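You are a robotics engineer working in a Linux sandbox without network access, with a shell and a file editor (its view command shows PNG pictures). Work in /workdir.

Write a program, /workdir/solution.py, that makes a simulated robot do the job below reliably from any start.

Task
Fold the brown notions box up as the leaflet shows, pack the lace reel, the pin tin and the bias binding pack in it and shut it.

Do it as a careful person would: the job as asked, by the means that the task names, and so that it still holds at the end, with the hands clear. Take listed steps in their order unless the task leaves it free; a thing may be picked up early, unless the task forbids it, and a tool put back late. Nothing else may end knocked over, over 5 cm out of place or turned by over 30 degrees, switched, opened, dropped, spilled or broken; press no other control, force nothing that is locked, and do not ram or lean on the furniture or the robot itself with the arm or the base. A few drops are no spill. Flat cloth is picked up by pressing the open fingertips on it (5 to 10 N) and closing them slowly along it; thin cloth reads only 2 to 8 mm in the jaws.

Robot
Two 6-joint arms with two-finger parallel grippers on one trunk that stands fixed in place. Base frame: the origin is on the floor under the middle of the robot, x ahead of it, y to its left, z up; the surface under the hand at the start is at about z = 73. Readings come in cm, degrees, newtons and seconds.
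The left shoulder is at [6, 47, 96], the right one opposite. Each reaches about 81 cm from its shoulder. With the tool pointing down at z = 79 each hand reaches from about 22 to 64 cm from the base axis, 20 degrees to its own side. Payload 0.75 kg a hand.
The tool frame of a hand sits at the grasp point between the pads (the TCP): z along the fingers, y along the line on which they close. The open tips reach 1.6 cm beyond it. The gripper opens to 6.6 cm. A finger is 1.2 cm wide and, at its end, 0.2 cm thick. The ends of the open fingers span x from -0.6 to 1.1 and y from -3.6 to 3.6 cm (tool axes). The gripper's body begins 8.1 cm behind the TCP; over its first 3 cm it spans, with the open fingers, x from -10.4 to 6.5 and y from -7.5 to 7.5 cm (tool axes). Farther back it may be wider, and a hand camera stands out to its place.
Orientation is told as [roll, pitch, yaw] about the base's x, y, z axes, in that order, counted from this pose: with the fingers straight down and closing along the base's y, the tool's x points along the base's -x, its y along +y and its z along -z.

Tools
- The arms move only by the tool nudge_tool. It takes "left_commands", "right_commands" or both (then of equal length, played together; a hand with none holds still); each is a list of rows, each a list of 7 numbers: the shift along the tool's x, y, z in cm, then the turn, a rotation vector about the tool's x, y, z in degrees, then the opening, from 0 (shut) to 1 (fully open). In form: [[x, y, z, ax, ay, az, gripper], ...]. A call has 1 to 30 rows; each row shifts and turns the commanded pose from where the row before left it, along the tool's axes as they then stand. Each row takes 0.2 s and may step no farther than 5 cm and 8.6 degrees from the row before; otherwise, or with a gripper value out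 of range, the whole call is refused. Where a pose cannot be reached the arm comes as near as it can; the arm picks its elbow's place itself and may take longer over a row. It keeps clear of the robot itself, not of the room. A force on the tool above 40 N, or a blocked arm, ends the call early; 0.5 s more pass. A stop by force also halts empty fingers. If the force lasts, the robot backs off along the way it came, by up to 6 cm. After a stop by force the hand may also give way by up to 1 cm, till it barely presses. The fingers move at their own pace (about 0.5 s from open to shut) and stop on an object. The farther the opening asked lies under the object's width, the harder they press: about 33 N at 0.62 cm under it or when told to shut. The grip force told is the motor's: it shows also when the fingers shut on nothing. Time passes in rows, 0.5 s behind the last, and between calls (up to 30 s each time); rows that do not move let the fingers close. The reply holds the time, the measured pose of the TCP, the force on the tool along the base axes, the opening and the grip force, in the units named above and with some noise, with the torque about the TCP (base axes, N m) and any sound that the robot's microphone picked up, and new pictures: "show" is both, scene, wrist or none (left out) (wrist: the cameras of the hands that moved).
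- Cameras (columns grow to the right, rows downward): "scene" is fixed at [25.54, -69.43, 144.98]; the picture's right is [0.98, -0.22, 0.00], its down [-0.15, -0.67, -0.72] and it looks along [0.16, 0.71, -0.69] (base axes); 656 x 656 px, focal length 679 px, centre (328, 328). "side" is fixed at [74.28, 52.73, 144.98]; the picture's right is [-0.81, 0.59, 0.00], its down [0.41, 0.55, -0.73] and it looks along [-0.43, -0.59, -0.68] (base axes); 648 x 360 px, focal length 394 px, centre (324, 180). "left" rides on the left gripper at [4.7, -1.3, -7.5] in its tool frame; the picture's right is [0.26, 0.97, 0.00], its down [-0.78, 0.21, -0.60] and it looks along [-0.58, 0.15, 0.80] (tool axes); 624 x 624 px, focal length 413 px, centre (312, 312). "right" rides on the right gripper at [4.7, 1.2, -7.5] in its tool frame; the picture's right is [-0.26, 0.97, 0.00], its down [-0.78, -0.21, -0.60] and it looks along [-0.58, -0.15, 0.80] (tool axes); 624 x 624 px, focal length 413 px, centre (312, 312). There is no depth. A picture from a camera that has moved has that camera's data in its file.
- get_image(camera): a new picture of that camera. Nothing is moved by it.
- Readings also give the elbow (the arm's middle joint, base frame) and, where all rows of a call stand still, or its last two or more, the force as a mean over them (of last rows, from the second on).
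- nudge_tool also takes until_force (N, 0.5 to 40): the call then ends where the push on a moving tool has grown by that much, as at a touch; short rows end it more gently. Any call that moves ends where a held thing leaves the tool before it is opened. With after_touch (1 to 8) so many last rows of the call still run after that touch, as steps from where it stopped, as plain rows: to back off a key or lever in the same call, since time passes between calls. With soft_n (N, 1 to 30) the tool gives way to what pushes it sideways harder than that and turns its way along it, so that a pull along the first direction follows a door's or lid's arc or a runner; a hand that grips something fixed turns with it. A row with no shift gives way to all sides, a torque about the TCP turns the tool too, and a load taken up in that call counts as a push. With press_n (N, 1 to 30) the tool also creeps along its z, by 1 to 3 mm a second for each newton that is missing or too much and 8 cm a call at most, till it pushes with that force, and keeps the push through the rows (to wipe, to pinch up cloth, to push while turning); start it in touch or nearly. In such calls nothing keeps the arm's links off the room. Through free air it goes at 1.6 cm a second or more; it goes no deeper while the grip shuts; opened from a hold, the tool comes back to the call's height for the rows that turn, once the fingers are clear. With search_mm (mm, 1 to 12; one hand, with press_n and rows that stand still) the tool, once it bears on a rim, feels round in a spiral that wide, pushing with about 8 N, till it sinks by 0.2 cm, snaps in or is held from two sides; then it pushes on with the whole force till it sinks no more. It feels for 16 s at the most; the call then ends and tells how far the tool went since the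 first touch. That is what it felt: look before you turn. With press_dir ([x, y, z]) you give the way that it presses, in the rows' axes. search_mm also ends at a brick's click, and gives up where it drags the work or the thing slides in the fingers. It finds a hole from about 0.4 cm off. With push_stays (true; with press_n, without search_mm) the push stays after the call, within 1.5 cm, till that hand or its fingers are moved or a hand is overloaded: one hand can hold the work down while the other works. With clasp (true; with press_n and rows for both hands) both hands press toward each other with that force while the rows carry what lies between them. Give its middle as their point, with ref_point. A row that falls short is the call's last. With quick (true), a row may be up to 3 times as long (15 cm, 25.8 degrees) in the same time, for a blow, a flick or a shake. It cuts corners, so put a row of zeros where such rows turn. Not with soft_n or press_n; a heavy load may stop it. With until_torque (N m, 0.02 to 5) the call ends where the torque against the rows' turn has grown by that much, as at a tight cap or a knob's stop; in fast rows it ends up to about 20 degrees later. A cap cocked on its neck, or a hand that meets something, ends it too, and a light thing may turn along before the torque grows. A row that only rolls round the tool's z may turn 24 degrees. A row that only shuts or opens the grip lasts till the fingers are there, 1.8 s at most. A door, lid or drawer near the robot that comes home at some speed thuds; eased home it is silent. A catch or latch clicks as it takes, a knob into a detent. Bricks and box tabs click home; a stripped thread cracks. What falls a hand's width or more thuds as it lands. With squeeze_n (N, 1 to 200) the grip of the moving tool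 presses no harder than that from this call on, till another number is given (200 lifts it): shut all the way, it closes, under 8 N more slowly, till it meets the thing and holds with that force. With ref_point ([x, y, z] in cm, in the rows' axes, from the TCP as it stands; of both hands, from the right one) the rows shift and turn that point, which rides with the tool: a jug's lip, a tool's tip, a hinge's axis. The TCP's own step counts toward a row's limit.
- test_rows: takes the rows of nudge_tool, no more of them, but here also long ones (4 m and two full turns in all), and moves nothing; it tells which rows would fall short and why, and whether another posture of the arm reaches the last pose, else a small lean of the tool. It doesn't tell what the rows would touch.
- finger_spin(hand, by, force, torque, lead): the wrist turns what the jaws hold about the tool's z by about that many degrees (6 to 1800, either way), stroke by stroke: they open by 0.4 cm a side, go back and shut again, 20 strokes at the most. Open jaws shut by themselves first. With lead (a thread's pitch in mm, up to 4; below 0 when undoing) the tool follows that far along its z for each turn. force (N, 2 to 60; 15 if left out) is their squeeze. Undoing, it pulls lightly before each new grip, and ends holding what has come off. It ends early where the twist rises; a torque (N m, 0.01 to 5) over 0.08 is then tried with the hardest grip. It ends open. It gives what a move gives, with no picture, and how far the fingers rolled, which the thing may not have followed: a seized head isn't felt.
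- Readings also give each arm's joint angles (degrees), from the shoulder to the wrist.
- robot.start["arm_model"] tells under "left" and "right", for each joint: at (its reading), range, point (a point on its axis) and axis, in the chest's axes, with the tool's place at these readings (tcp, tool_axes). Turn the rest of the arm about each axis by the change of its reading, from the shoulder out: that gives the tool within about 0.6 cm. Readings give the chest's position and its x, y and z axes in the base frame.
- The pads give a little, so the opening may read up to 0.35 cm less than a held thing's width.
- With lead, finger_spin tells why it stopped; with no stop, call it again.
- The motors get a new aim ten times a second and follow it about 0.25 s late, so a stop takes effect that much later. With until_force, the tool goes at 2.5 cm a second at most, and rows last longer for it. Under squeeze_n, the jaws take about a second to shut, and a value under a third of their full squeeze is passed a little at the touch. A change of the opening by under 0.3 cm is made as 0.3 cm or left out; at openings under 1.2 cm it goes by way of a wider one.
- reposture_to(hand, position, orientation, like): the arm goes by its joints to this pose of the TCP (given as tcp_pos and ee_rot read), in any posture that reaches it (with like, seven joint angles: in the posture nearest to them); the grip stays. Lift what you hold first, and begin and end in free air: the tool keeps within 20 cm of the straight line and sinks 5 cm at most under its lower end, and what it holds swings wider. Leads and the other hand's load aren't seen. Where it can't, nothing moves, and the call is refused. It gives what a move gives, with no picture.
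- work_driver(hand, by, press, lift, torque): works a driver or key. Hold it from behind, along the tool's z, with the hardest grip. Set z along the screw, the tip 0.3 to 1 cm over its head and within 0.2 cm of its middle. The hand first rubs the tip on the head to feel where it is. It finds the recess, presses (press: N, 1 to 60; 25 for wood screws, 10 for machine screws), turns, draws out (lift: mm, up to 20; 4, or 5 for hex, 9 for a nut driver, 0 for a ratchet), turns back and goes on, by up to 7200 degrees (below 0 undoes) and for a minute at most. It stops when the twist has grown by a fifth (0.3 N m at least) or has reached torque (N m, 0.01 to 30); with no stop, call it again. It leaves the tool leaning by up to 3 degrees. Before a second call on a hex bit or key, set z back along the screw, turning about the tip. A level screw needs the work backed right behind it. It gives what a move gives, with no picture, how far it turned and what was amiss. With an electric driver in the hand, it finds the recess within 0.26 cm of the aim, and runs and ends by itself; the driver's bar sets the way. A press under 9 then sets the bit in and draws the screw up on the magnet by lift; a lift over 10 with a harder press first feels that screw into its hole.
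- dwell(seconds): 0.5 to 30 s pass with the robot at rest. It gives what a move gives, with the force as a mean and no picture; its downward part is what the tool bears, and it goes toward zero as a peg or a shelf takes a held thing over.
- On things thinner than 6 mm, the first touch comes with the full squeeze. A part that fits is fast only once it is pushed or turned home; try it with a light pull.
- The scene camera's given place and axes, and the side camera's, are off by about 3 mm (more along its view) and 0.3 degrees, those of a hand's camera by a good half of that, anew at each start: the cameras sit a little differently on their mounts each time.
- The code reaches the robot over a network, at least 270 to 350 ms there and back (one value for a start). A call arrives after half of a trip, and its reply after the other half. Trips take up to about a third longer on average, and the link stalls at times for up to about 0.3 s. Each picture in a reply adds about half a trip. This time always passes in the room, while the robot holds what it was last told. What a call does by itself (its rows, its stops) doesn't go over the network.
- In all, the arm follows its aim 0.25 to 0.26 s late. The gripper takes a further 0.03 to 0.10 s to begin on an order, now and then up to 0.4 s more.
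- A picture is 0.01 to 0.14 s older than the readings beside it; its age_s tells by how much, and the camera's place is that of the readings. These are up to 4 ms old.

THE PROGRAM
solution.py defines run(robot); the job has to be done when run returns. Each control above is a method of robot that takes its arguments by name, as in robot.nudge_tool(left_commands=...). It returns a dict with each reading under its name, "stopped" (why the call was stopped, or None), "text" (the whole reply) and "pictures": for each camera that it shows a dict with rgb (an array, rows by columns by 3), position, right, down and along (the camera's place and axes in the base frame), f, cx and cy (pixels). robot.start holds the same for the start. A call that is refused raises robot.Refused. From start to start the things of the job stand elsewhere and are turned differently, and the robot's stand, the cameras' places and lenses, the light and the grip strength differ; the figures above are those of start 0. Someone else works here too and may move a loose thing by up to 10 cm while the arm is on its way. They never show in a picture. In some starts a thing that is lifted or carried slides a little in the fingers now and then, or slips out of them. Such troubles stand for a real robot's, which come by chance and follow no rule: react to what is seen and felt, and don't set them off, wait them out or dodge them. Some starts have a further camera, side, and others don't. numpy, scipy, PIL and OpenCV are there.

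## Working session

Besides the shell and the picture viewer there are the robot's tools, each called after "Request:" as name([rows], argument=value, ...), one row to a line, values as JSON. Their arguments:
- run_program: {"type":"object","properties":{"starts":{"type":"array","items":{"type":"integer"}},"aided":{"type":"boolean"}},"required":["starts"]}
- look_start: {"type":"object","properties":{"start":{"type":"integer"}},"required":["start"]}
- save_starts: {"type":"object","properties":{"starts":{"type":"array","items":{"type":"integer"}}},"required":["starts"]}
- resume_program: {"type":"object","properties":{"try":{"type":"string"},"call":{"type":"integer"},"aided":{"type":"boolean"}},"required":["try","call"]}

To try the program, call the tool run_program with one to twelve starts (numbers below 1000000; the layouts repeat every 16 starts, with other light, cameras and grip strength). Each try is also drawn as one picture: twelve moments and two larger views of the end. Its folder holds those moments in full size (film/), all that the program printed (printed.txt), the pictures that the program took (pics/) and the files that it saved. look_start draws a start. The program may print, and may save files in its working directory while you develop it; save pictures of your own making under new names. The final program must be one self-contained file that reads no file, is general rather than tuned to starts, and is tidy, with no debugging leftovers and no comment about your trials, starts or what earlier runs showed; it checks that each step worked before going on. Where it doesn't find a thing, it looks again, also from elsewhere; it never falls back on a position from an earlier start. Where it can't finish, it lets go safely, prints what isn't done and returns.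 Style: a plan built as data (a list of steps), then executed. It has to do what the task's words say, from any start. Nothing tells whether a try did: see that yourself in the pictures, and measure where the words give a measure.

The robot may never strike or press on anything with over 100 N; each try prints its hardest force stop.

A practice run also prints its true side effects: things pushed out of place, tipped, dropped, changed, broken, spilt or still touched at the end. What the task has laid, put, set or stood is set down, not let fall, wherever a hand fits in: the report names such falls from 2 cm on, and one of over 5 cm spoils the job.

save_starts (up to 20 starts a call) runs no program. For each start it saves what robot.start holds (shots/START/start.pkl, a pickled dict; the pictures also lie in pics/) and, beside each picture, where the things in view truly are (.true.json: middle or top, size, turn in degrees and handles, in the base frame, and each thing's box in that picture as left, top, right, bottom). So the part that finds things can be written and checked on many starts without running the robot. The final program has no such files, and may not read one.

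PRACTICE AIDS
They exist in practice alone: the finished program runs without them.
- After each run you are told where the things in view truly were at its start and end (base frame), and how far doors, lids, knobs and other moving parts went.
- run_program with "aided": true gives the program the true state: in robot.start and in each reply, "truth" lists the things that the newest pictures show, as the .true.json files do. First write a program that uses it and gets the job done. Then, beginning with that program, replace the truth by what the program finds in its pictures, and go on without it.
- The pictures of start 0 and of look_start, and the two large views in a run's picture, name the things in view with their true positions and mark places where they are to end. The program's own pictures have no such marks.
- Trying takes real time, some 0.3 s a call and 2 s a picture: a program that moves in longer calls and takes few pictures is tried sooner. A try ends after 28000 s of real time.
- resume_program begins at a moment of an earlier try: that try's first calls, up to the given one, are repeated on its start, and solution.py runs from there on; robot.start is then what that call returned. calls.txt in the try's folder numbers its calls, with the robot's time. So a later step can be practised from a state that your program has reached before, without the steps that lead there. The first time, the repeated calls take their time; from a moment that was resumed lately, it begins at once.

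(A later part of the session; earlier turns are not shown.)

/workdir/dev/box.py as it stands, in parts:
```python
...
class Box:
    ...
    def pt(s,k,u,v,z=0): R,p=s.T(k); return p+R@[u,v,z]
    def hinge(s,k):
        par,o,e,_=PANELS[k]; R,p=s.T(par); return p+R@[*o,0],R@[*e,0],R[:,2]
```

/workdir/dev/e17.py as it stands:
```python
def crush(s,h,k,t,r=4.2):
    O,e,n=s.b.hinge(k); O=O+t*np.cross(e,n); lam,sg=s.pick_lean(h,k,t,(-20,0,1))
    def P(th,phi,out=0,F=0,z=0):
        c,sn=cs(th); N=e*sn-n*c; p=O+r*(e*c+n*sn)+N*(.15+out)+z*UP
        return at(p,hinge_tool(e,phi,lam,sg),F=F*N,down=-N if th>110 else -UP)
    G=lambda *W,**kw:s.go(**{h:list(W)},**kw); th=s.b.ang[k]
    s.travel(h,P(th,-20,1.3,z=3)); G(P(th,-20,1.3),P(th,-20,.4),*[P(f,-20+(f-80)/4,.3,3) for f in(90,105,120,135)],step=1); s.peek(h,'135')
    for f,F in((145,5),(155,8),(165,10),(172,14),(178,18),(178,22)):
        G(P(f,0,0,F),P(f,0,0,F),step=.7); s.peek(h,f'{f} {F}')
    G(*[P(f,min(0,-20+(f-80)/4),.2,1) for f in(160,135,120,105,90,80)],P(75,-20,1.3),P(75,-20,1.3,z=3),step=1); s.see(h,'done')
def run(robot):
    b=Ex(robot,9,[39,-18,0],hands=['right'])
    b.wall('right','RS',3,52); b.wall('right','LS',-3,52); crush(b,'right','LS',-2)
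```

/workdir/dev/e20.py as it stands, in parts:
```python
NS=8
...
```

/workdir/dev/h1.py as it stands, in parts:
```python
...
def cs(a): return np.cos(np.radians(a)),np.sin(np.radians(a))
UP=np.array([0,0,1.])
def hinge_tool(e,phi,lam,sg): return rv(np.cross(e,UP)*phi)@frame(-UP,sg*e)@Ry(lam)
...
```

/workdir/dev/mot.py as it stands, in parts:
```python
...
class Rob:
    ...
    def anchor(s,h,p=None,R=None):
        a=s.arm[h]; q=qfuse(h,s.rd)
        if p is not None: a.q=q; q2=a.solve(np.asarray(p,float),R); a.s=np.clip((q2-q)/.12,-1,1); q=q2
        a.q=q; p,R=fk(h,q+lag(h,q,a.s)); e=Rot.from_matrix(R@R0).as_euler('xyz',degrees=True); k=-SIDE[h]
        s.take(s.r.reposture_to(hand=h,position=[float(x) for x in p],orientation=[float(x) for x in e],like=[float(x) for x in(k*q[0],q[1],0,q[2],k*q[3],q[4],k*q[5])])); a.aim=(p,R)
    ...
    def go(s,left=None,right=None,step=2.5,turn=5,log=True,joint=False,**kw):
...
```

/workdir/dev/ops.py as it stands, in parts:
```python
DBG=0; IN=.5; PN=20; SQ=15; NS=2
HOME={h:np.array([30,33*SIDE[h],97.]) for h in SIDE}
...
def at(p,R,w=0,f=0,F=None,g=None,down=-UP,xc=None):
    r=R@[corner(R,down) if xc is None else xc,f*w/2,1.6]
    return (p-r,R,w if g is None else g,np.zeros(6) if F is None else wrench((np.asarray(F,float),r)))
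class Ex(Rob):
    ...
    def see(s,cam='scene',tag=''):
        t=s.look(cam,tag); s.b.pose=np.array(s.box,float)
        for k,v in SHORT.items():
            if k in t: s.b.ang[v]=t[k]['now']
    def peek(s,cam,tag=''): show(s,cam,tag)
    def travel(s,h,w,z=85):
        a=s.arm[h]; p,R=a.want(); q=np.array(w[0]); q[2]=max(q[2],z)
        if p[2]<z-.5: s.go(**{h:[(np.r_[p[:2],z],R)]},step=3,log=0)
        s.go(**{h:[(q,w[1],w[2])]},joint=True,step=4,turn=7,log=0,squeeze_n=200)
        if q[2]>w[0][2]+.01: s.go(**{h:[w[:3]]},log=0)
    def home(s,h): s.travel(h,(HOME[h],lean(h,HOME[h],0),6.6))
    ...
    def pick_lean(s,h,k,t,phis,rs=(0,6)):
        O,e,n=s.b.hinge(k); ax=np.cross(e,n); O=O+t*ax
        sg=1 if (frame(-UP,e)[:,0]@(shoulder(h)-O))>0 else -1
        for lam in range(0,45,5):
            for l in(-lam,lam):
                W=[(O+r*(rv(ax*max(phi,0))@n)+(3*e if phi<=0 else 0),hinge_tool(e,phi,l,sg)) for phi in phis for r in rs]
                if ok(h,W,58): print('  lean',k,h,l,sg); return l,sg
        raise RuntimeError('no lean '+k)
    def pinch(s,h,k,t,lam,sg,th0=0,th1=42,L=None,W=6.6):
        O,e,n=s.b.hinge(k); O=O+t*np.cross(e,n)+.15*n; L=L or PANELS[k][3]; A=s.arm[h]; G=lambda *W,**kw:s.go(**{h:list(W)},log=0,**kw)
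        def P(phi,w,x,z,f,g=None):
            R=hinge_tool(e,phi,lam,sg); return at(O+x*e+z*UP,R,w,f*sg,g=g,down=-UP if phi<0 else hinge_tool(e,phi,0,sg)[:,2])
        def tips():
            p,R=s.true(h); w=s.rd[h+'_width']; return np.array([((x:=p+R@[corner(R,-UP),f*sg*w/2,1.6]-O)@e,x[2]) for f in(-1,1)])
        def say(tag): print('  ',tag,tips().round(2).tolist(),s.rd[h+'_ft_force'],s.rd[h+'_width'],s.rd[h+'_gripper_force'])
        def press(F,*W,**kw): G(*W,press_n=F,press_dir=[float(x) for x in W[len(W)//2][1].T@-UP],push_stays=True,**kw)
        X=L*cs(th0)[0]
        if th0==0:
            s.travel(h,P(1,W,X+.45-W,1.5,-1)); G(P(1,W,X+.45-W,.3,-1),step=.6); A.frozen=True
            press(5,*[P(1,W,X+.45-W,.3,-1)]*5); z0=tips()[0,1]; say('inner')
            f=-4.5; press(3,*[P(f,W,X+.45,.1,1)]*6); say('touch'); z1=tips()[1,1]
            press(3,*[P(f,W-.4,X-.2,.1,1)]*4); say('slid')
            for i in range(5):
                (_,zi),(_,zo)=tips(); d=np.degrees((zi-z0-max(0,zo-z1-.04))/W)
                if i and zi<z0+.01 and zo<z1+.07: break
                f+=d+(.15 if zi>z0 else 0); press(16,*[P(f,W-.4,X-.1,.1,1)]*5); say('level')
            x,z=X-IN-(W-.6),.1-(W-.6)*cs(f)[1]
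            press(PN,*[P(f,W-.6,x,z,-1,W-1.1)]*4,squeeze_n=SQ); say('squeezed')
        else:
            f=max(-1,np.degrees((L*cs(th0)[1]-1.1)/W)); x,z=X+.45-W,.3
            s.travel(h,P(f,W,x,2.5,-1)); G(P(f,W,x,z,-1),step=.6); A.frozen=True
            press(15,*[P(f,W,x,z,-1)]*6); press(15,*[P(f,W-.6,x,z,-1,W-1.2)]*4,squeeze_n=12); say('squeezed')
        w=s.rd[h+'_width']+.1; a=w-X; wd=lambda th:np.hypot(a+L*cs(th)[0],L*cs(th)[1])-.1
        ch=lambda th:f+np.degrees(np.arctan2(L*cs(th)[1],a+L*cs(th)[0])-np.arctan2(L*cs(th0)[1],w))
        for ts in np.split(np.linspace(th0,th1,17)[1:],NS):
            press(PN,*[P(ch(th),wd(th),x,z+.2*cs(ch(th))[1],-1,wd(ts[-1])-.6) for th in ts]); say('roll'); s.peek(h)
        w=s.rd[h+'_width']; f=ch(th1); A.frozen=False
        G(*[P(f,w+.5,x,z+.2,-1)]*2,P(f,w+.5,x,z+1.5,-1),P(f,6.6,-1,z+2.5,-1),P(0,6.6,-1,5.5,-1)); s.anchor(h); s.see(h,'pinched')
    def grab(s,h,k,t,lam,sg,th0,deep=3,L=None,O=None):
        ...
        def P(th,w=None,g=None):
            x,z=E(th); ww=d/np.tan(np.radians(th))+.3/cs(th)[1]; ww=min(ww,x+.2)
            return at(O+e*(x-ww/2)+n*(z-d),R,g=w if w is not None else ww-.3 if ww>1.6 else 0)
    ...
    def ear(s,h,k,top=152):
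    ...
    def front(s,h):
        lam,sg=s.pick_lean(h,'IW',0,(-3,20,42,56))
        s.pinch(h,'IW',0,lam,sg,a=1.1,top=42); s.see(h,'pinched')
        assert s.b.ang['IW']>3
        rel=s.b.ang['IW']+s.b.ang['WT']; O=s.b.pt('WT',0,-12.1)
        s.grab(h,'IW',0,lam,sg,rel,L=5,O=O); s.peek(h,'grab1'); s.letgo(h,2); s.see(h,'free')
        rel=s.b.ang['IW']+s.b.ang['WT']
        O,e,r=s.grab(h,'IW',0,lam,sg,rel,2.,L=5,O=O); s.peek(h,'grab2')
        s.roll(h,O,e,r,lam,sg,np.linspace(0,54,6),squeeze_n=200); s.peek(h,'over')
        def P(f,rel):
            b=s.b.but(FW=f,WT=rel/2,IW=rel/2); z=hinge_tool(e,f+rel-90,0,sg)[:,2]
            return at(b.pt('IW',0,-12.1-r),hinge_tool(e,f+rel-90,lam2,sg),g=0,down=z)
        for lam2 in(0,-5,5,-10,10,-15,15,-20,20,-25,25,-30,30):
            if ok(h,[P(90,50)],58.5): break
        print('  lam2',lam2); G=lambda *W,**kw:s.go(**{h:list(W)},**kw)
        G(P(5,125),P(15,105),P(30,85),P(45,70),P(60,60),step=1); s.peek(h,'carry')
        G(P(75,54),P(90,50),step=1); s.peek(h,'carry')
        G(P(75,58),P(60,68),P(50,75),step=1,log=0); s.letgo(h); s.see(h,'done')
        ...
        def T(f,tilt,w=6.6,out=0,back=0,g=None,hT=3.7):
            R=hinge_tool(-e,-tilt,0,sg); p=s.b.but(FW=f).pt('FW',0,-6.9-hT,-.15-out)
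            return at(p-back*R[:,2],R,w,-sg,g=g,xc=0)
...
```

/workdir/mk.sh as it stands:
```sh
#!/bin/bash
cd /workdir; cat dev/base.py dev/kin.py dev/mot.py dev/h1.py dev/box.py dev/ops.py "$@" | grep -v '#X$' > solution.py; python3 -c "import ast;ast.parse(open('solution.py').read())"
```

Request:
resume_program(try="038_start9", call=23, aided=true)

```text
start 9: the program ran to its end; ended at 81 s after 29 calls; force stops 0; side effects: notions box lid is still touched; picture: runs/045_start9/film.png
truly, at the start (base frame, cm): brown notions box middle [44.6, -11.6, 73.1], turned 3.0 degrees; lace reel middle [44.2, 34.4, 73.9], turned -4.0 degrees; brown notions box inside top [44.6, -11.4, 73.3], turned 3.0 degrees; pin tin middle [34.6, -34.6, 73.9], turned 95.0 degrees; bias binding pack middle [32.8, 25.2, 73.8], turned -43.0 degrees; brown notions box left front ear middle [34.0, -21.6, 73.1], turned to -0.0 degrees (shut 90.0, open 0.0); brown notions box left side middle [33.5, -12.1, 73.1], turned to 0.0 degrees (shut 90.0, open 0.0); brown notions box front wall middle [45.0, -20.9, 73.1], turned to -0.0 degrees (shut 90.0, open 0.0); brown notions box wall top middle [45.1, -23.6, 73.1], turned to -0.0 degrees (shut 90.0, open 0.0); brown notions box inner wall middle [45.3, -26.3, 73.1], turned to 0.0 degrees (shut 90.0, open 0.0); brown notions box lid flap middle [43.4, 14.9, 73.1], turned to 0.0 degrees (shut 90.0, open 0.0); brown notions box left back ear middle [33.1, -2.8, 73.1], turned to 0.0 degrees (shut 90.0, open 0.0); brown notions box back wall middle [44.2, -2.3, 73.1], turned to -0.0 degrees (shut 90.0, open 0.0); brown notions box left lid wing middle [33.8, 6.4, 73.1], turned to 0.0 degrees (shut 90.0, open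 0.0); brown notions box lid middle [43.8, 6.5, 73.1], turned to -0.0 degrees (shut 90.0, open 0.0); brown notions box right front ear middle [56.1, -20.6, 73.1], turned to -0.0 degrees (shut 90.0, open 0.0)
truly, at the end (base frame, cm): brown notions box middle [39.0, -18.1, 73.2], turned 0.0 degrees; lace reel middle [44.2, 34.4, 73.9], turned -4.0 degrees; brown notions box inside top [39.0, -17.9, 73.3], turned 0.0 degrees; pin tin middle [55.9, -42.2, 73.9], turned 95.0 degrees; bias binding pack middle [32.8, 25.2, 73.8], turned -43.0 degrees; brown notions box lid middle [39.0, 0.0, 73.1], turned to -0.0 degrees (shut 90.0, open 0.0); brown notions box right side middle [50.0, -18.1, 73.7], turned to 13.0 degrees (shut 90.0, open 0.0); brown notions box lid flap middle [39.1, 8.4, 73.1], turned to 0.1 degrees (shut 90.0, open 0.0); brown notions box right front ear middle [49.9, -27.6, 73.7], turned to 0.0 degrees (shut 90.0, open 0.0); brown notions box right lid wing middle [49.0, 0.3, 73.1], turned to 0.1 degrees (shut 90.0, open 0.0); brown notions box left lid wing middle [29.0, 0.4, 73.2], turned to 0.1 degrees (shut 90.0, open 0.0); brown notions box back wall middle [39.0, -8.8, 73.1], turned to -0.0 degrees (shut 90.0, open 0.0); brown notions box right back ear middle [50.0, -8.9, 73.7], turned to 0.0 degrees (shut 90.0, open 0.0); brown notions box front wall middle [38.9, -27.4, 73.2], turned to 0.0 degrees (shut 90.0, open 0.0); brown notions box wall top middle [38.9, -30.2, 73.2], turned to -0.0 degrees (shut 90.0, open 0.0); brown notions box left back ear middle [28.0, -8.8, 73.2], turned to 0.0 degrees (shut 90.0, open 0.0)
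truly, parts that move: brown notions box left front ear turns from 90 (shut) to 0 (open) degrees: -0 at the start, -0 to -0 on the way, -0 at the end; brown notions box left side turns from 90 (shut) to 0 (open) degrees: 0 at the start, 0 to 0 on the way, 0 at the end; brown notions box front wall turns from 90 (shut) to 0 (open) degrees: -0 at the start, -0 to -0 on the way, 0 at the end; brown notions box wall top turns from 90 (shut) to 0 (open) degrees: -0 at the start, -0 to -0 on the way, -0 at the end; brown notions box inner wall turns from 90 (shut) to 0 (open) degrees: 0 at the start, 0 to 0 on the way, -0 at the end; brown notions box lid flap turns from 90 (shut) to 0 (open) degrees: 0 at the start, 0 to 0.1 on the way, 0.1 at the end; brown notions box left back ear turns from 90 (shut) to 0 (open) degrees: 0 at the start, 0 to 0.1 on the way, 0 at the end; brown notions box back wall turns from 90 (shut) to 0 (open) degrees: -0 at the start, -0 to -0 on the way, -0 at the end
   inner [[-1.45, -0.03], [5.15, 0.09]] [-4.7, -2.8, 11.8] 6.6 1.1
   touch [[-1.52, 0.15], [4.96, -0.33]] [-4.2, -2.9, 7.6] 6.5 0.1
   slid [[-1.29, 0.05], [4.89, -0.35]] [8.2, 4.1, 7.3] 6.19 0.0
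   level [[-1.1, -0.04], [4.95, -0.36]] [-2.1, -2.0, 19.7] 6.06 0.1
   squeezed [[-0.99, -0.03], [4.9, -0.26]] [-1.4, -2.1, 20.9] 5.9 11.8
   roll [[-0.99, -0.04], [4.89, 0.11]] [2.3, 0.5, 22.1] 5.88 14.3
    [12] [39.1, -18.1, 73.1] 0.0 0 RS=6
   roll [[-0.99, -0.02], [4.83, 0.57]] [0.4, -0.9, 22.7] 5.85 13.4
    [14] [39.1, -18.1, 73.1] 0.0 0 RS=11
   roll [[-0.98, -0.03], [4.73, 0.98]] [0.2, -1.3, 22.6] 5.8 12.3
    [16] [39.1, -18.1, 73.1] 0.0 0 RS=16
   roll [[-0.98, -0.02], [4.62, 1.39]] [0.5, -1.8, 22.5] 5.77 13.6
    [18] [39.1, -18.1, 73.1] 0.0 0 RS=21
   roll [[-0.81, -0.01], [4.44, 1.77]] [1.5, -0.5, 19.8] 5.54 7.5
    [20] [39.1, -18.1, 73.1] 0.0 0 RS=26
   roll [[-0.81, 0.0], [4.26, 2.15]] [-1.0, -1.7, 22.4] 5.51 5.7
    [22] [39.1, -18.1, 73.1] 0.0 0 RS=31
   roll [[-0.62, 0.02], [4.05, 2.43]] [-1.2, -0.9, 21.1] 5.25 4.9
    [24] [39.0, -18.1, 73.1] 0.0 0 RS=35
   roll [[-0.63, 0.03], [3.6, 2.64]] [-3.4, -2.8, 22.2] 4.97 0.0
    [26] [39.0, -18.1, 73.1] 0.0 0 RS=13
   pinched [29] [39.0, -18.1, 73.2] 0.0 0 RS=13
```

```bash
cd /workdir
python3 - <<'E'
s=open('dev/ops.py').read()
s=s.replace("def P(phi,w,x,z,f,g=None):\n            R=hinge_tool(e,phi,lam,sg); return at(O+x*e+z*UP,R,w,f*sg,g=g,","def P(phi,w,x,z,f,g=None,F=0):\n            R=hinge_tool(e,phi,lam,sg); return at(O+x*e+z*UP,R,w,f*sg,g=g,F=F*e,")
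s=s.replace("P(f,W-.6,x,z,-1,W-1.1)]*4","P(f,W-.6,x,z,-1,W-1.1,FA)]*4").replace("P(f,W-.6,x,z,-1,W-1.2)]*4,squeeze_n=12","P(f,W-.6,x,z,-1,W-1.2,FA)]*4,squeeze_n=SQ").replace("wd(ts[-1])-.6)","wd(ts[-1])-.6,FA)")
s=s.replace("G(*[P(f,w+.5,x,z+.2,-1)]*2,P(f,w+.5,x,z+1.5,-1)","G(P(f,w,x,z+.2,-1,w-.5),*[P(f,w+.5,x,z+.2,-1)]*2,P(f,w+.5,x,z+1.5,-1)")
s=s.replace("IN=.5; PN=20; SQ=15; NS=2","IN=.4; PN=20; SQ=12; NS=2; FA=6")
open('dev/ops.py','w').write(s)
E
./mk.sh dev/e17.py
```

```text
(no output)
```

Request:
resume_program(try="038_start9", call=23, aided=true)

```text
start 9: the program ran to its end; ended at 200 s after 96 calls; force stops 0; side effects: notions box lid is still touched; picture: runs/046_start9/film.png
truly, at the start (base frame, cm): brown notions box middle [44.6, -11.6, 73.1], turned 3.0 degrees; lace reel middle [44.2, 34.4, 73.9], turned -4.0 degrees; brown notions box inside top [44.6, -11.4, 73.3], turned 3.0 degrees; pin tin middle [34.6, -34.6, 73.9], turned 95.0 degrees; bias binding pack middle [32.8, 25.2, 73.8], turned -43.0 degrees; brown notions box left front ear middle [34.0, -21.6, 73.1], turned to -0.0 degrees (shut 90.0, open 0.0); brown notions box left side middle [33.5, -12.1, 73.1], turned to 0.0 degrees (shut 90.0, open 0.0); brown notions box front wall middle [45.0, -20.9, 73.1], turned to -0.0 degrees (shut 90.0, open 0.0); brown notions box wall top middle [45.1, -23.6, 73.1], turned to -0.0 degrees (shut 90.0, open 0.0); brown notions box inner wall middle [45.3, -26.3, 73.1], turned to 0.0 degrees (shut 90.0, open 0.0); brown notions box lid flap middle [43.4, 14.9, 73.1], turned to 0.0 degrees (shut 90.0, open 0.0); brown notions box left back ear middle [33.1, -2.8, 73.1], turned to 0.0 degrees (shut 90.0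, open 0.0); brown notions box back wall middle [44.2, -2.3, 73.1], turned to -0.0 degrees (shut 90.0, open 0.0); brown notions box left lid wing middle [33.8, 6.4, 73.1], turned to 0.0 degrees (shut 90.0, open 0.0); brown notions box lid middle [43.8, 6.5, 73.1], turned to -0.0 degrees (shut 90.0, open 0.0); brown notions box right front ear middle [56.1, -20.6, 73.1], turned to -0.0 degrees (shut 90.0, open 0.0)
truly, at the end (base frame, cm): brown notions box middle [38.6, -18.4, 73.2], turned -1.0 degrees; lace reel middle [44.2, 34.4, 73.9], turned -4.0 degrees; brown notions box inside top [38.6, -18.2, 73.3], turned -1.0 degrees; pin tin middle [55.9, -42.2, 73.9], turned 95.0 degrees; bias binding pack middle [32.8, 25.2, 73.8], turned -43.0 degrees; brown notions box lid middle [39.0, -0.2, 73.1], turned to -0.0 degrees (shut 90.0, open 0.0); brown notions box lid flap middle [39.2, 8.1, 73.1], turned to 0.1 degrees (shut 90.0, open 0.0); brown notions box left side middle [29.3, -18.1, 75.5], turned to 73.4 degrees (shut 90.0, open 0.0); brown notions box left front ear middle [29.0, -27.6, 75.4], turned to -1.3 degrees (shut 90.0, open 0.0); brown notions box right lid wing middle [49.0, -0.2, 73.2], turned to 0.1 degrees (shut 90.0, open 0.0); brown notions box left lid wing middle [29.1, 0.3, 73.2], turned to 0.1 degrees (shut 90.0, open 0.0); brown notions box back wall middle [38.8, -9.0, 73.1], turned to -0.0 degrees (shut 90.0, open 0.0); brown notions box left back ear middle [29.4, -8.9, 75.4], turned to -1.2 degrees (shut 90.0, open 0.0); brown notions box right back ear middle [48.2, -9.3, 75.4], turned to -1.2 degrees (shut 90.0, open 0.0); brown notions box front wall middle [38.4, -27.7, 73.2], turned to 0.4 degrees (shut 90.0, open 0.0); brown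 notions box wall top middle [38.3, -30.4, 73.2], turned to 0.2 degrees (shut 90.0, open 0.0)
truly, parts that move: brown notions box left front ear turns from 90 (shut) to 0 (open) degrees: -0 at the start, -1.8 to 0.1 on the way, -1.3 at the end; brown notions box left side turns from 90 (shut) to 0 (open) degrees: 0 at the start, -0.1 to 136.3 on the way, 73.4 at the end; brown notions box front wall turns from 90 (shut) to 0 (open) degrees: -0 at the start, -0 to 0.4 on the way, 0.4 at the end; brown notions box wall top turns from 90 (shut) to 0 (open) degrees: -0 at the start, -0 to 0.2 on the way, 0.2 at the end; brown notions box inner wall turns from 90 (shut) to 0 (open) degrees: 0 at the start, 0 to 0 on the way, -0 at the end; brown notions box lid flap turns from 90 (shut) to 0 (open) degrees: 0 at the start, 0 to 0.1 on the way, 0.1 at the end; brown notions box left back ear turns from 90 (shut) to 0 (open) degrees: 0 at the start, -2 to 0.8 on the way, -1.2 at the end; brown notions box back wall turns from 90 (shut) to 0 (open) degrees: -0 at the start, -1.5 to 0.2 on the way, -0 at the end
] 5.72 11.4
    [50] [38.5, -18.4, 73.1] -1.0 0 LS=21 LB=1 RB=-1
   roll [[-1.2, 0.06], [3.5, 2.75]] [-14.5, -7.6, 25.9] 5.41 10.3
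    [52] [38.5, -18.4, 73.1] -1.0 0 LS=42 LB=1 RB=-1
   pinched [55] [38.6, -18.4, 73.2] -1.0 0 LS=17 LB=1 RB=-1
   squeezed [[-1.53, -0.01], [4.48, 0.27]] [-13.3, -6.4, 16.2] 6.01 10.5
   roll [[-1.42, 0.05], [3.82, 2.08]] [-13.2, -6.6, 23.8] 5.62 7.4
    [63] [38.6, -18.3, 73.1] -1.0 0 LS=41 LB=1 RB=-1
   roll [[-1.25, 0.14], [2.51, 3.47]] [-13.1, -5.6, 22.5] 5.02 8.7
    [65] [38.6, -18.3, 73.1] -1.0 0 LS=65 LB=1
   pinched [68] [38.6, -18.3, 73.2] -1.0 0 LS=32 LB=1 RB=-1
#71 t=166 r e=[-0.41  0.08 -0.16] er=[-0.1  0.4  0.4] F=[-7. -4.  3.] w=0.29 g=7.7
   grab2 [72] [38.2, -18.4, 73.4] -2.0 1 LS=88 LB=1 RB=-1 LID=1
#73 t=170 r e=[-0.38  0.06 -0.06] er=[-0.3  0.2  0.5] F=[-13.  -7.   5.] w=0.31 g=8.5
   over [74] [38.6, -18.4, 73.1] -1.0 0 LS=136 LF=-2 LB=-2
   done [77] [38.6, -18.4, 73.2] -1.0 0 LS=73 LF=-1 LB=-1 RB=-1
  lean LS right 0 1
   TXT ["right hand out of reach, approached as far as the arm can: row 3 (row 3: the arm would meet the robot's body; short by 0.8 cm and 0.0 degrees)"]
#81 t=186 r e=[-5.73  0.16  1.13] er=[ -0.3 -13.4   0.3] F=[0. 1. 5.] w=0.0 g=21.5
   135 [82] [38.6, -18.4, 73.2] -1.0 0 LS=73 LF=-1 LB=-1 RB=-1
#83 t=188 r e=[-5.62 -0.32  1.12] er=[ -0.7 -13.6   0.2] F=[-4. -4.  3.] w=0.0 g=21.6
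   145 5 [84] [38.6, -18.4, 73.2] -1.0 0 LS=73 LF=-1 LB=-1 RB=-1
#85 t=190 r e=[-5.62 -0.31  1.06] er=[ -0.6 -13.5   0.3] F=[-5. -4.  4.] w=0.0 g=21.2
   155 8 [86] [38.6, -18.4, 73.2] -1.0 0 LS=76 LF=-1 LB=-1 RB=-1
#87 t=191 r e=[-5.63 -0.38  0.86] er=[ -0.9 -13.1   0.5] F=[-4. -4.  6.] w=0.0 g=21.1
   165 10 [88] [38.6, -18.4, 73.2] -1.0 0 LS=81 LF=-1 LB=-1 RB=-1
#89 t=193 r e=[-5.73 -0.52  0.53] er=[ -1.4 -12.6   0.4] F=[-4. -4.  4.] w=0.0 g=20.9
   172 14 [90] [38.6, -18.4, 73.2] -1.0 0 LS=83 LF=-1 LB=-1 RB=-1
#91 t=195 r e=[-5.9  -0.61  0.07] er=[ -1.7 -12.2   0.6] F=[-4. -4.  6.] w=0.0 g=21.1
   178 18 [92] [38.6, -18.4, 73.2] -1.0 0 LS=85 LF=-1 LB=-1 RB=-1
#93 t=196 r e=[-6.   -0.77 -0.34] er=[ -2.2 -11.8   0.4] F=[-6. -5.  4.] w=0.0 g=21.5
   178 22 [94] [38.6, -18.4, 73.2] -1.0 0 LS=85 LF=-1 LB=-1 RB=-1
   TXT ["right hand out of reach, approached as far as the arm can: row 10 (row 10: the arm would meet the robot's body; short by 0.5 cm and 2.0 degrees)"]
#95 t=200 r e=[-1.51  0.1  -1.79] er=[ 0.3 -4.   0.1] F=[ 5.  6. -4.] w=0.0 g=21.2
   done [96] [38.6, -18.4, 73.2] -1.0 0 LS=73 LF=-1 LB=-1 RB=-1
```

```bash
cd /workdir && python3 - <<'E'
s=open('dev/e17.py').read()
s=s[:s.index('def run')]+'''def run(robot):
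    b=Ex(robot,9,[38.6,-18.4,-1],dict(LS=73,RS=73),hands=['right']); crush(b,'right','RS',0)
'''
open('dev/e17.py','w').write(s)
E
./mk.sh dev/e17.py; sed -n 99,102p runs/046_start9/calls.txt; head -22 runs/046_start9/printed.txt | cut -c1-150
```

```text
99 179.1 s nudge_tool
100 179.4 s get_image
101 180.8 s nudge_tool
102 183.0 s nudge_tool
  lean RS right 0 -1
   inner [[-1.4, -0.04], [5.18, 0.09]] [-2.5, -1.7, 12.7] 6.58 1.0
   touch [[-1.46, 0.14], [5.03, -0.34]] [-11.3, -5.8, 7.7] 6.5 0.0
   slid [[-1.21, 0.06], [4.99, -0.34]] [10.1, 5.2, 7.6] 6.21 0.2
   level [[-1.07, -0.04], [5.03, -0.35]] [2.6, -0.2, 19.1] 6.11 0.1
   squeezed [[-1.04, -0.05], [4.98, -0.31]] [6.4, -1.3, 20.8] 6.03 9.6
   roll [[-1.06, -0.03], [4.67, 1.39]] [4.6, -1.3, 24.7] 5.9 10.8
    [12] [39.1, -18.1, 73.1] 0.0 0 RS=22
   roll [[-0.75, 0.03], [3.9, 2.79]] [5.2, -0.6, 17.9] 5.41 5.8
    [14] [39.1, -18.1, 73.1] 0.0 0 RS=41
   pinched [17] [39.0, -18.1, 73.2] 0.0 0 RS=16
   squeezed [[-1.48, -0.04], [4.8, 0.25]] [8.2, 0.3, 15.0] 6.29 10.5
   roll [[-1.44, -0.01], [4.13, 2.08]] [-1.1, -3.9, 21.4] 5.95 8.6
    [25] [39.1, -18.1, 73.1] 0.0 0 RS=42
   roll [[-0.6, 0.06], [3.09, 3.26]] [3.7, -3.4, 17.6] 4.89 5.1
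    [27] [39.0, -18.1, 73.1] 0.0 0 RS=60
   pinched [30] [38.8, -18.1, 73.2] -1.0 0 RS=29
#33 t=100 r e=[ 0.11 -0.27 -0.18] er=[ 0.1  0.1 -0.2] F=[14.  8. -7.] w=0.23 g=12.4
   grab2 [34] [38.7, -18.3, 73.4] -1.0 1 RS=89 BW=-2 LID=2
#35 t=105 r e=[ 0.36 -0.48 -0.02] er=[-0.2  0.1 -1. ] F=[4. 0. 4.] w=0.29 g=14.0
   over [36] [38.5, -18.4, 73.2] -1.0 0 RS=137 RF=-2 RB=-2
   done [39] [38.5, -18.4, 73.2] -1.0 0 RS=73 RF=-1 LB=1 RB=-1
```

Request:
resume_program(try="046_start9", call=100, aided=true)

```text
start 9: the program ran to its end; ended at 208 s after 20 calls; force stops 2, the hardest at 40 N; side effects: notions box lid is still touched; picture: runs/047_start9/film.png
truly, at the start (base frame, cm): brown notions box middle [44.6, -11.6, 73.1], turned 3.0 degrees; lace reel middle [44.2, 34.4, 73.9], turned -4.0 degrees; brown notions box inside top [44.6, -11.4, 73.3], turned 3.0 degrees; pin tin middle [34.6, -34.6, 73.9], turned 95.0 degrees; bias binding pack middle [32.8, 25.2, 73.8], turned -43.0 degrees; brown notions box left front ear middle [34.0, -21.6, 73.1], turned to -0.0 degrees (shut 90.0, open 0.0); brown notions box left side middle [33.5, -12.1, 73.1], turned to 0.0 degrees (shut 90.0, open 0.0); brown notions box front wall middle [45.0, -20.9, 73.1], turned to -0.0 degrees (shut 90.0, open 0.0); brown notions box wall top middle [45.1, -23.6, 73.1], turned to -0.0 degrees (shut 90.0, open 0.0); brown notions box inner wall middle [45.3, -26.3, 73.1], turned to 0.0 degrees (shut 90.0, open 0.0); brown notions box lid flap middle [43.4, 14.9, 73.1], turned to 0.0 degrees (shut 90.0, open 0.0); brown notions box left back ear middle [33.1, -2.8, 73.1], turned to 0.0 degrees (shut 90.0, open 0.0); brown notions box back wall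 middle [44.2, -2.3, 73.1], turned to -0.0 degrees (shut 90.0, open 0.0); brown notions box left lid wing middle [33.8, 6.4, 73.1], turned to 0.0 degrees (shut 90.0, open 0.0); brown notions box lid middle [43.8, 6.5, 73.1], turned to -0.0 degrees (shut 90.0, open 0.0); brown notions box right front ear middle [56.1, -20.6, 73.1], turned to -0.0 degrees (shut 90.0, open 0.0)
truly, at the end (base frame, cm): brown notions box middle [37.7, -18.3, 73.2], turned -3.0 degrees; lace reel middle [44.2, 34.4, 73.9], turned -4.0 degrees; brown notions box inside top [37.7, -18.1, 73.3], turned -3.0 degrees; pin tin middle [55.9, -42.2, 73.9], turned 95.0 degrees; bias binding pack middle [32.8, 25.2, 73.8], turned -43.0 degrees; brown notions box lid middle [38.8, -0.2, 73.1], turned to 0.0 degrees (shut 90.0, open 0.0); brown notions box lid flap middle [39.3, 8.1, 73.2], turned to 0.1 degrees (shut 90.0, open 0.0); brown notions box right side middle [46.2, -18.8, 75.6], turned to 92.1 degrees (shut 90.0, open 0.0); brown notions box right lid wing middle [48.8, -0.5, 73.2], turned to 0.1 degrees (shut 90.0, open 0.0); brown notions box right back ear middle [48.3, -10.1, 75.6], turned to -33.6 degrees (shut 90.0, open 0.0); brown notions box left lid wing middle [28.8, 0.7, 73.2], turned to 0.1 degrees (shut 90.0, open 0.0); brown notions box back wall middle [38.3, -9.0, 73.2], turned to -0.0 degrees (shut 90.0, open 0.0); brown notions box right front ear middle [47.3, -27.9, 75.6], turned to -33.4 degrees (shut 90.0, open 0.0); brown notions box left back ear middle [28.9, -8.5, 75.4], turned to -1.2 degrees (shut 90.0, open 0.0); brown notions box front wall middle [37.1, -27.6, 73.2], turned to 0.4 degrees (shut 90.0, open 0.0); brown notions box wall top middle [37.0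, -30.4, 73.2], turned to 0.2 degrees (shut 90.0, open 0.0)
truly, parts that move: brown notions box left front ear turns from 90 (shut) to 0 (open) degrees: -0 at the start, -1.8 to 0.1 on the way, -1.3 at the end; brown notions box left side turns from 90 (shut) to 0 (open) degrees: 0 at the start, -0.1 to 136.3 on the way, 73.4 at the end; brown notions box front wall turns from 90 (shut) to 0 (open) degrees: -0 at the start, -0 to 0.4 on the way, 0.4 at the end; brown notions box wall top turns from 90 (shut) to 0 (open) degrees: -0 at the start, -0 to 0.2 on the way, 0.2 at the end; brown notions box inner wall turns from 90 (shut) to 0 (open) degrees: 0 at the start, 0 to 0 on the way, -0 at the end; brown notions box lid flap turns from 90 (shut) to 0 (open) degrees: 0 at the start, 0 to 0.1 on the way, 0.1 at the end; brown notions box left back ear turns from 90 (shut) to 0 (open) degrees: 0 at the start, -2 to 0.8 on the way, -1.2 at the end; brown notions box back wall turns from 90 (shut) to 0 (open) degrees: -0 at the start, -1.5 to 0.2 on the way, -0 at the end
  lean RS right -5 -1
#5 t=190 r e=[-0.01 -0.11 -0.19] er=[-0.1  0.3  0.3] F=[13.  7.  0.] w=0.0 g=21.4
   135 [6] [38.6, -18.4, 73.2] -1.0 0 RS=135 RF=-1 LB=-1 RB=-1
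#7 t=192 r e=[ 0.45 -0.18  0.37] er=[ 0.2 -0.6 -0.1] F=[8. 3. 2.] w=0.0 g=21.2
   145 5 [8] [38.6, -18.4, 73.1] -1.0 0 LS=73 RS=139 RF=-5 RB=-5
#9 t=194 r e=[ 0.65 -0.18  0.68] er=[ 0.4 -0.9 -0.4] F=[ 6. -1. 21.] w=0.0 g=21.3
   155 8 [10] [38.6, -18.4, 73.1] -1.0 0 LS=73 RS=144 RF=-14 RB=-15
#11 t=195 r e=[ 0.79 -0.15  0.96] er=[ 0.6 -1.1 -0.5] F=[ 5. -1. 29.] w=0.0 g=21.6
   165 10 [12] [38.6, -18.4, 73.1] -1.0 0 LS=73 RS=149 RF=-28 RB=-28
   TXT ['stopped in row 2 (right hand): the force on the tool passed its limit at 40 N (the readings are from after the stop); the commanded pose is now the measured one']
#13 t=197 r e=[0. 0. 0.] er=[0. 0. 0.] F=[-2. -1.  3.] w=0.0 g=21.6
   172 14 [14] [38.6, -18.4, 73.1] -1.0 0 LS=73 RS=150 RF=-36 RB=-36
   TXT ['stopped in row 5 (right hand): the force on the tool passed its limit at 40 N (the readings are from after the stop); the commanded pose is now the measured one']
#15 t=200 r e=[0. 0. 0.] er=[0. 0. 0.] F=[-1. -0.  3.] w=0.0 g=21.1
   178 18 [16] [38.6, -18.4, 73.1] -1.0 0 LS=73 RS=150 RF=-39 RB=-39
#17 t=202 r e=[ 0.99 -0.11  1.42] er=[ 0.9 -1.6 -0.6] F=[-4. -6. 36.] w=0.0 g=21.3
   178 22 [18] [38.6, -18.4, 73.1] -1.0 0 LS=73 RS=156 RF=-52 RB=-53
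#19 t=207 r e=[0.28 0.17 0.58] er=[ 0.4 -0.8  0. ] F=[ 5.  3. -5.] w=0.0 g=21.0
   done [20] [37.7, -18.3, 73.2] -3.0 0 RS=92 RF=-33 LB=-1 RB=-34
```

```bash
cd /workdir
cat >> dev/ops.py <<'E'
    def crush(s,h,k,t,F=14,r=4.2):
        O,e,n=s.b.hinge(k); O=O+t*np.cross(e,n); lam,sg=s.pick_lean(h,k,t,(-1,0,1)); R=hinge_tool(e,0,lam,sg)
        def P(th,out=0,F=0,z=0):
            c,sn=cs(th); N=e*sn-n*c; return at(O+r*(e*c+n*sn)+N*(.15+out)+z*UP,R,F=F*N)
        G=lambda *W,**kw:s.go(**{h:list(W)},**kw); th=s.b.ang[k]
        s.travel(h,P(th,1.3,z=3),z=83); G(P(th,1.3),*[P(f,.3,3) for f in(90,105,120,135)],step=1,log=0)
        G(*[P(142,.1,4)]*8,press_n=F,press_dir=[float(x) for x in R.T@(-.8*UP-.6*e)]); s.peek(h,'crush')
        G(*[P(f,1,0) for f in(135,120,105,90,80)],P(75,2),P(75,2,z=3),step=1,log=0); s.anchor(h); s.see(h,'done')
E
cat > dev/e21.py <<'E'
def run(robot):
    b=Ex(robot,9,[38.6,-18.4,-1],dict(LS=73,RS=73),hands=['right']); h='right'
    b.crush(h,'RS',0,18); b.crush(h,'LS',0,18)
    for k in('RF','LF','LB','RB'): b.ear(h,k)
    b.home(h); b.see()
E
./mk.sh dev/e21.py
```

```text
(no output)
```

Request:
resume_program(try="046_start9", call=100, aided=true)

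```text
start 9: the program crashed; ended at 267 s after 48 calls; force stops 0; side effects: notions box lid is still touched; picture: runs/048_start9/film.png
truly, at the start (base frame, cm): brown notions box middle [44.6, -11.6, 73.1], turned 3.0 degrees; lace reel middle [44.2, 34.4, 73.9], turned -4.0 degrees; brown notions box inside top [44.6, -11.4, 73.3], turned 3.0 degrees; pin tin middle [34.6, -34.6, 73.9], turned 95.0 degrees; bias binding pack middle [32.8, 25.2, 73.8], turned -43.0 degrees; brown notions box left front ear middle [34.0, -21.6, 73.1], turned to -0.0 degrees (shut 90.0, open 0.0); brown notions box left side middle [33.5, -12.1, 73.1], turned to 0.0 degrees (shut 90.0, open 0.0); brown notions box front wall middle [45.0, -20.9, 73.1], turned to -0.0 degrees (shut 90.0, open 0.0); brown notions box wall top middle [45.1, -23.6, 73.1], turned to -0.0 degrees (shut 90.0, open 0.0); brown notions box inner wall middle [45.3, -26.3, 73.1], turned to 0.0 degrees (shut 90.0, open 0.0); brown notions box lid flap middle [43.4, 14.9, 73.1], turned to 0.0 degrees (shut 90.0, open 0.0); brown notions box left back ear middle [33.1, -2.8, 73.1], turned to 0.0 degrees (shut 90.0, open 0.0); brown notions box back wall middle [44.2, -2.3, 73.1], turned to -0.0 degrees (shut 90.0, open 0.0); brown notions box left lid wing middle [33.8, 6.4, 73.1], turned to 0.0 degrees (shut 90.0, open 0.0); brown notions box lid middle [43.8, 6.5, 73.1], turned to -0.0 degrees (shut 90.0, open 0.0); brown notions box right front ear middle [56.1, -20.6, 73.1], turned to -0.0 degrees (shut 90.0, open 0.0)
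truly, at the end (base frame, cm): brown notions box middle [39.0, -18.3, 73.2], turned -1.0 degrees; lace reel middle [44.2, 34.4, 73.9], turned -4.0 degrees; brown notions box inside top [39.0, -18.1, 73.3], turned -1.0 degrees; pin tin middle [55.9, -42.2, 73.9], turned 95.0 degrees; bias binding pack middle [32.8, 25.2, 73.8], turned -43.0 degrees; brown notions box lid middle [39.2, -0.2, 73.1], turned to 0.7 degrees (shut 90.0, open 0.0); brown notions box lid flap middle [39.3, 8.2, 73.2], turned to 0.1 degrees (shut 90.0, open 0.0); brown notions box left back ear middle [29.2, -9.0, 75.4], turned to -15.4 degrees (shut 90.0, open 0.0); brown notions box right lid wing middle [49.2, 0.0, 73.2], turned to 0.1 degrees (shut 90.0, open 0.0); brown notions box left lid wing middle [29.2, 0.2, 73.2], turned to 0.2 degrees (shut 90.0, open 0.0); brown notions box back wall middle [39.1, -9.0, 73.2], turned to -1.0 degrees (shut 90.0, open 0.0); brown notions box left side middle [29.8, -18.2, 75.5], turned to 76.5 degrees (shut 90.0, open 0.0); brown notions box right back ear middle [48.4, -9.2, 75.6], turned to -6.8 degrees (shut 90.0, open 0.0); brown notions box left front ear middle [32.5, -25.3, 76.2], turned to 80.7 degrees (shut 90.0, open 0.0); brown notions box right side middle [47.9, -18.4, 75.6], turned to 83.1 degrees (shut 90.0, open 0.0); brown notions box front wall middle [38.9, -27.6, 73.2], turned to 0.1 degrees (shut 90.0, open 0.0)
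truly, parts that move: brown notions box left front ear turns from 90 (shut) to 0 (open) degrees: -0 at the start, -18.6 to 152.2 on the way, 80.7 at the end; brown notions box left side turns from 90 (shut) to 0 (open) degrees: 0 at the start, 0 to 145.9 on the way, 76.5 at the end; brown notions box front wall turns from 90 (shut) to 0 (open) degrees: -0 at the start, -0 to 0.4 on the way, 0.1 at the end; brown notions box wall top turns from 90 (shut) to 0 (open) degrees: -0 at the start, -0 to 0.2 on the way, 0.2 at the end; brown notions box inner wall turns from 90 (shut) to 0 (open) degrees: 0 at the start, 0 to 0.2 on the way, 0.2 at the end; brown notions box lid flap turns from 90 (shut) to 0 (open) degrees: 0 at the start, 0 to 0.1 on the way, 0.1 at the end; brown notions box left back ear turns from 90 (shut) to 0 (open) degrees: 0 at the start, -18.8 to 7.2 on the way, -15.4 at the end; brown notions box back wall turns from 90 (shut) to 0 (open) degrees: -0 at the start, -1 to -0 on the way, -1 at the end
 done [28] [38.7, -18.3, 73.2] -1.0 0 RS=83 RF=80 RB=-7
  ear LF (np.float64(-1.0000000000000002), 1)
   held [33] [38.7, -18.3, 73.2] -1.0 0 LS=85 RB=-7 BW=-1
#34 t=244 r e=[ 0.16 -0.24 -0.02] er=[-0.3  0.  -0.4] F=[3. 1. 1.] w=0.18 g=30.0
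   turned [35] [38.7, -18.3, 73.1] -1.0 0 LS=86 LF=152 RF=80 LB=-7
   done [37] [38.7, -18.3, 73.2] -1.0 0 LS=82 LF=81 RF=80
  ear LB (np.float64(-1.0000000000000002), -1)
   held [42] [38.7, -18.3, 73.2] -1.0 0 LS=85 RS=83 LF=81 LB=-1 RB=-7
   TXT ['right hand out of reach, approached as far as the arm can: row 3 (row 3: the arm would meet the other arm; short by 0.6 cm and 8.0 degrees)']
#43 t=259 r e=[-1.24  8.07 -0.04] er=[-10.5   0.1 143.9] F=[-2. -5.  2.] w=0.18 g=30.3
   turned [44] [38.7, -18.3, 73.2] -1.0 0 LS=85 RS=83 LF=81 LB=7 RB=-7
   done [46] [39.0, -18.3, 73.2] -1.0 0 LS=76 RS=83 LF=81 LB=-15 RB=-7 BW=-1 LID=1
  ear RB (np.float64(1.0), -1)
   TXT ["right hand out of reach, approached as far as the arm can: row 5 (row 5: the arm would meet the robot's body; short by 0.7 cm and 4.0 degrees)", "stopped in row 5 (right hand): the arm was blocked (arm near the robot's body); the commanded pose is now the measured one"]
Traceback (most recent call last):
  File "solution.py", line 375, in run
    for k in('RF','LF','LB','RB'): b.ear(h,k)
                                   ~~~~~^^^^^
  File "solution.py", line 310, in ear
    s.travel(h,P(0,4.5,4),z=83); G(P(0,4.5),*[P(0)]*4,step=1.5,log=0); s.peek(h,'held')
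    ~~~~~~~~^^^^^^^^^^^^^^^^^^^
  File "solution.py", line 219, in travel
    if q[2]>w[0][2]+.01: s.go(**{h:[w[:3]]},log=0)
                         ~~~~^^^^^^^^^^^^^^^^^^^^^
  File "solution.py", line 147, in go
    a=s.arm[h]; rows[h].append(a.row(q1+(q2-q1)*k/n if joint else a.solve(p+(p2-p)*k/n,R@rv(d*k/n)),g,w1+(w2-w1)*k/n))
                                                                  ~~~~~~~^^^^^^^^^^^^^^^^^^^^^^^^^^
  File "solution.py", line 116, in solve
    if q is None or (q<LO+1).any() or (q>HI-1).any() or q[2]<20: raise RuntimeError(f'unreachable {a.h} {p} {q}')
                                                                 ^^^^^^^^^^^^^^^^^^^^^^^^^^^^^^^^^^^^^^^^^^^^^^^^
RuntimeError: unreachable right [40.48 -7.83 81.34] [  48.84   41.8    74.09   -0.6    61.93 -175.96]
```

```bash
cd /workdir && head -20 runs/048_start9/printed.txt | cut -c1-170; sed -n 134,140p runs/048_start9/calls.txt
```

```text
  lean RS right 0 -1
#6 t=191 r e=[-0.09 -0.14 -0.16] er=[ 1.8 -2.7 -1. ] F=[11.  1. 15.] w=0.0 g=21.3
   crush [7] [38.6, -18.4, 73.1] -1.0 0 LS=73 RS=145 RF=-16 RB=-16
   done [10] [38.6, -18.4, 73.2] -1.0 0 RS=83 RF=-7 LB=-1 RB=-7
  lean LS right 0 1
#15 t=207 r e=[ 0.18 -0.07 -0.44] er=[-0.5  0.2  0. ] F=[-14. -11.  20.] w=0.0 g=21.4
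   crush [16] [38.6, -18.3, 73.1] -1.0 0 LS=146 RS=83 LF=-19 LB=-19
   done [19] [38.7, -18.3, 73.2] -1.0 0 LS=82 LF=-7 LB=-7 RB=-7
  ear RF (np.float64(0.9999999999999999), 1)
   held [24] [38.7, -18.3, 73.2] -1.0 0 RS=89 RF=-2 RB=-7 BW=-1
#25 t=225 r e=[-0.27  0.24 -0.03] er=[0.2 0.2 0.6] F=[-8. -4.  2.] w=0.18 g=29.9
   turned [26] [38.7, -18.3, 73.2] -1.0 0 RS=90 RF=151 RB=-7
   done [28] [38.7, -18.3, 73.2] -1.0 0 RS=83 RF=80 RB=-7
  ear LF (np.float64(-1.0000000000000002), 1)
   held [33] [38.7, -18.3, 73.2] -1.0 0 LS=85 RB=-7 BW=-1
#34 t=244 r e=[ 0.16 -0.24 -0.02] er=[-0.3  0.  -0.4] F=[3. 1. 1.] w=0.18 g=30.0
   turned [35] [38.7, -18.3, 73.1] -1.0 0 LS=86 LF=152 RF=80 LB=-7
   done [37] [38.7, -18.3, 73.2] -1.0 0 LS=82 LF=81 RF=80
  ear LB (np.float64(-1.0000000000000002), -1)
   held [42] [38.7, -18.3, 73.2] -1.0 0 LS=85 RS=83 LF=81 LB=-1 RB=-7
134 244.1 s nudge_tool
135 244.4 s get_image
136 248.4 s nudge_tool
137 248.7 s get_image
138 249.9 s nudge_tool
139 253.3 s nudge_tool
140 254.5 s nudge_tool
```

```bash
cd /workdir
python3 - <<'E'
s=open('dev/ops.py').read()
old=s[s.index("        s.pinch(h,'IW',0,lam,sg,a=1.1"):s.index("        rel=s.b.ang['IW']+s.b.ang['WT']\n        O,e,r")]
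new='''        s.pinch(h,'IW',0,lam,sg,th1=46); assert s.b.ang['IW']>3
        s.pinch(h,'IW',0,lam,sg,s.b.ang['IW'],66); O=s.b.pt('WT',0,-12.1)
'''
open('dev/ops.py','w').write(s.replace(old,new))
E
cat > dev/e21.py <<'E'
def run(robot):
    b=Ex(robot,9,[38.7,-18.3,-1],dict(LS=82,RS=83,LF=81,RF=80),hands=['right']); h='right'
    b.front(h); b.see()
E
./mk.sh dev/e21.py
```

```text
(no output)
```

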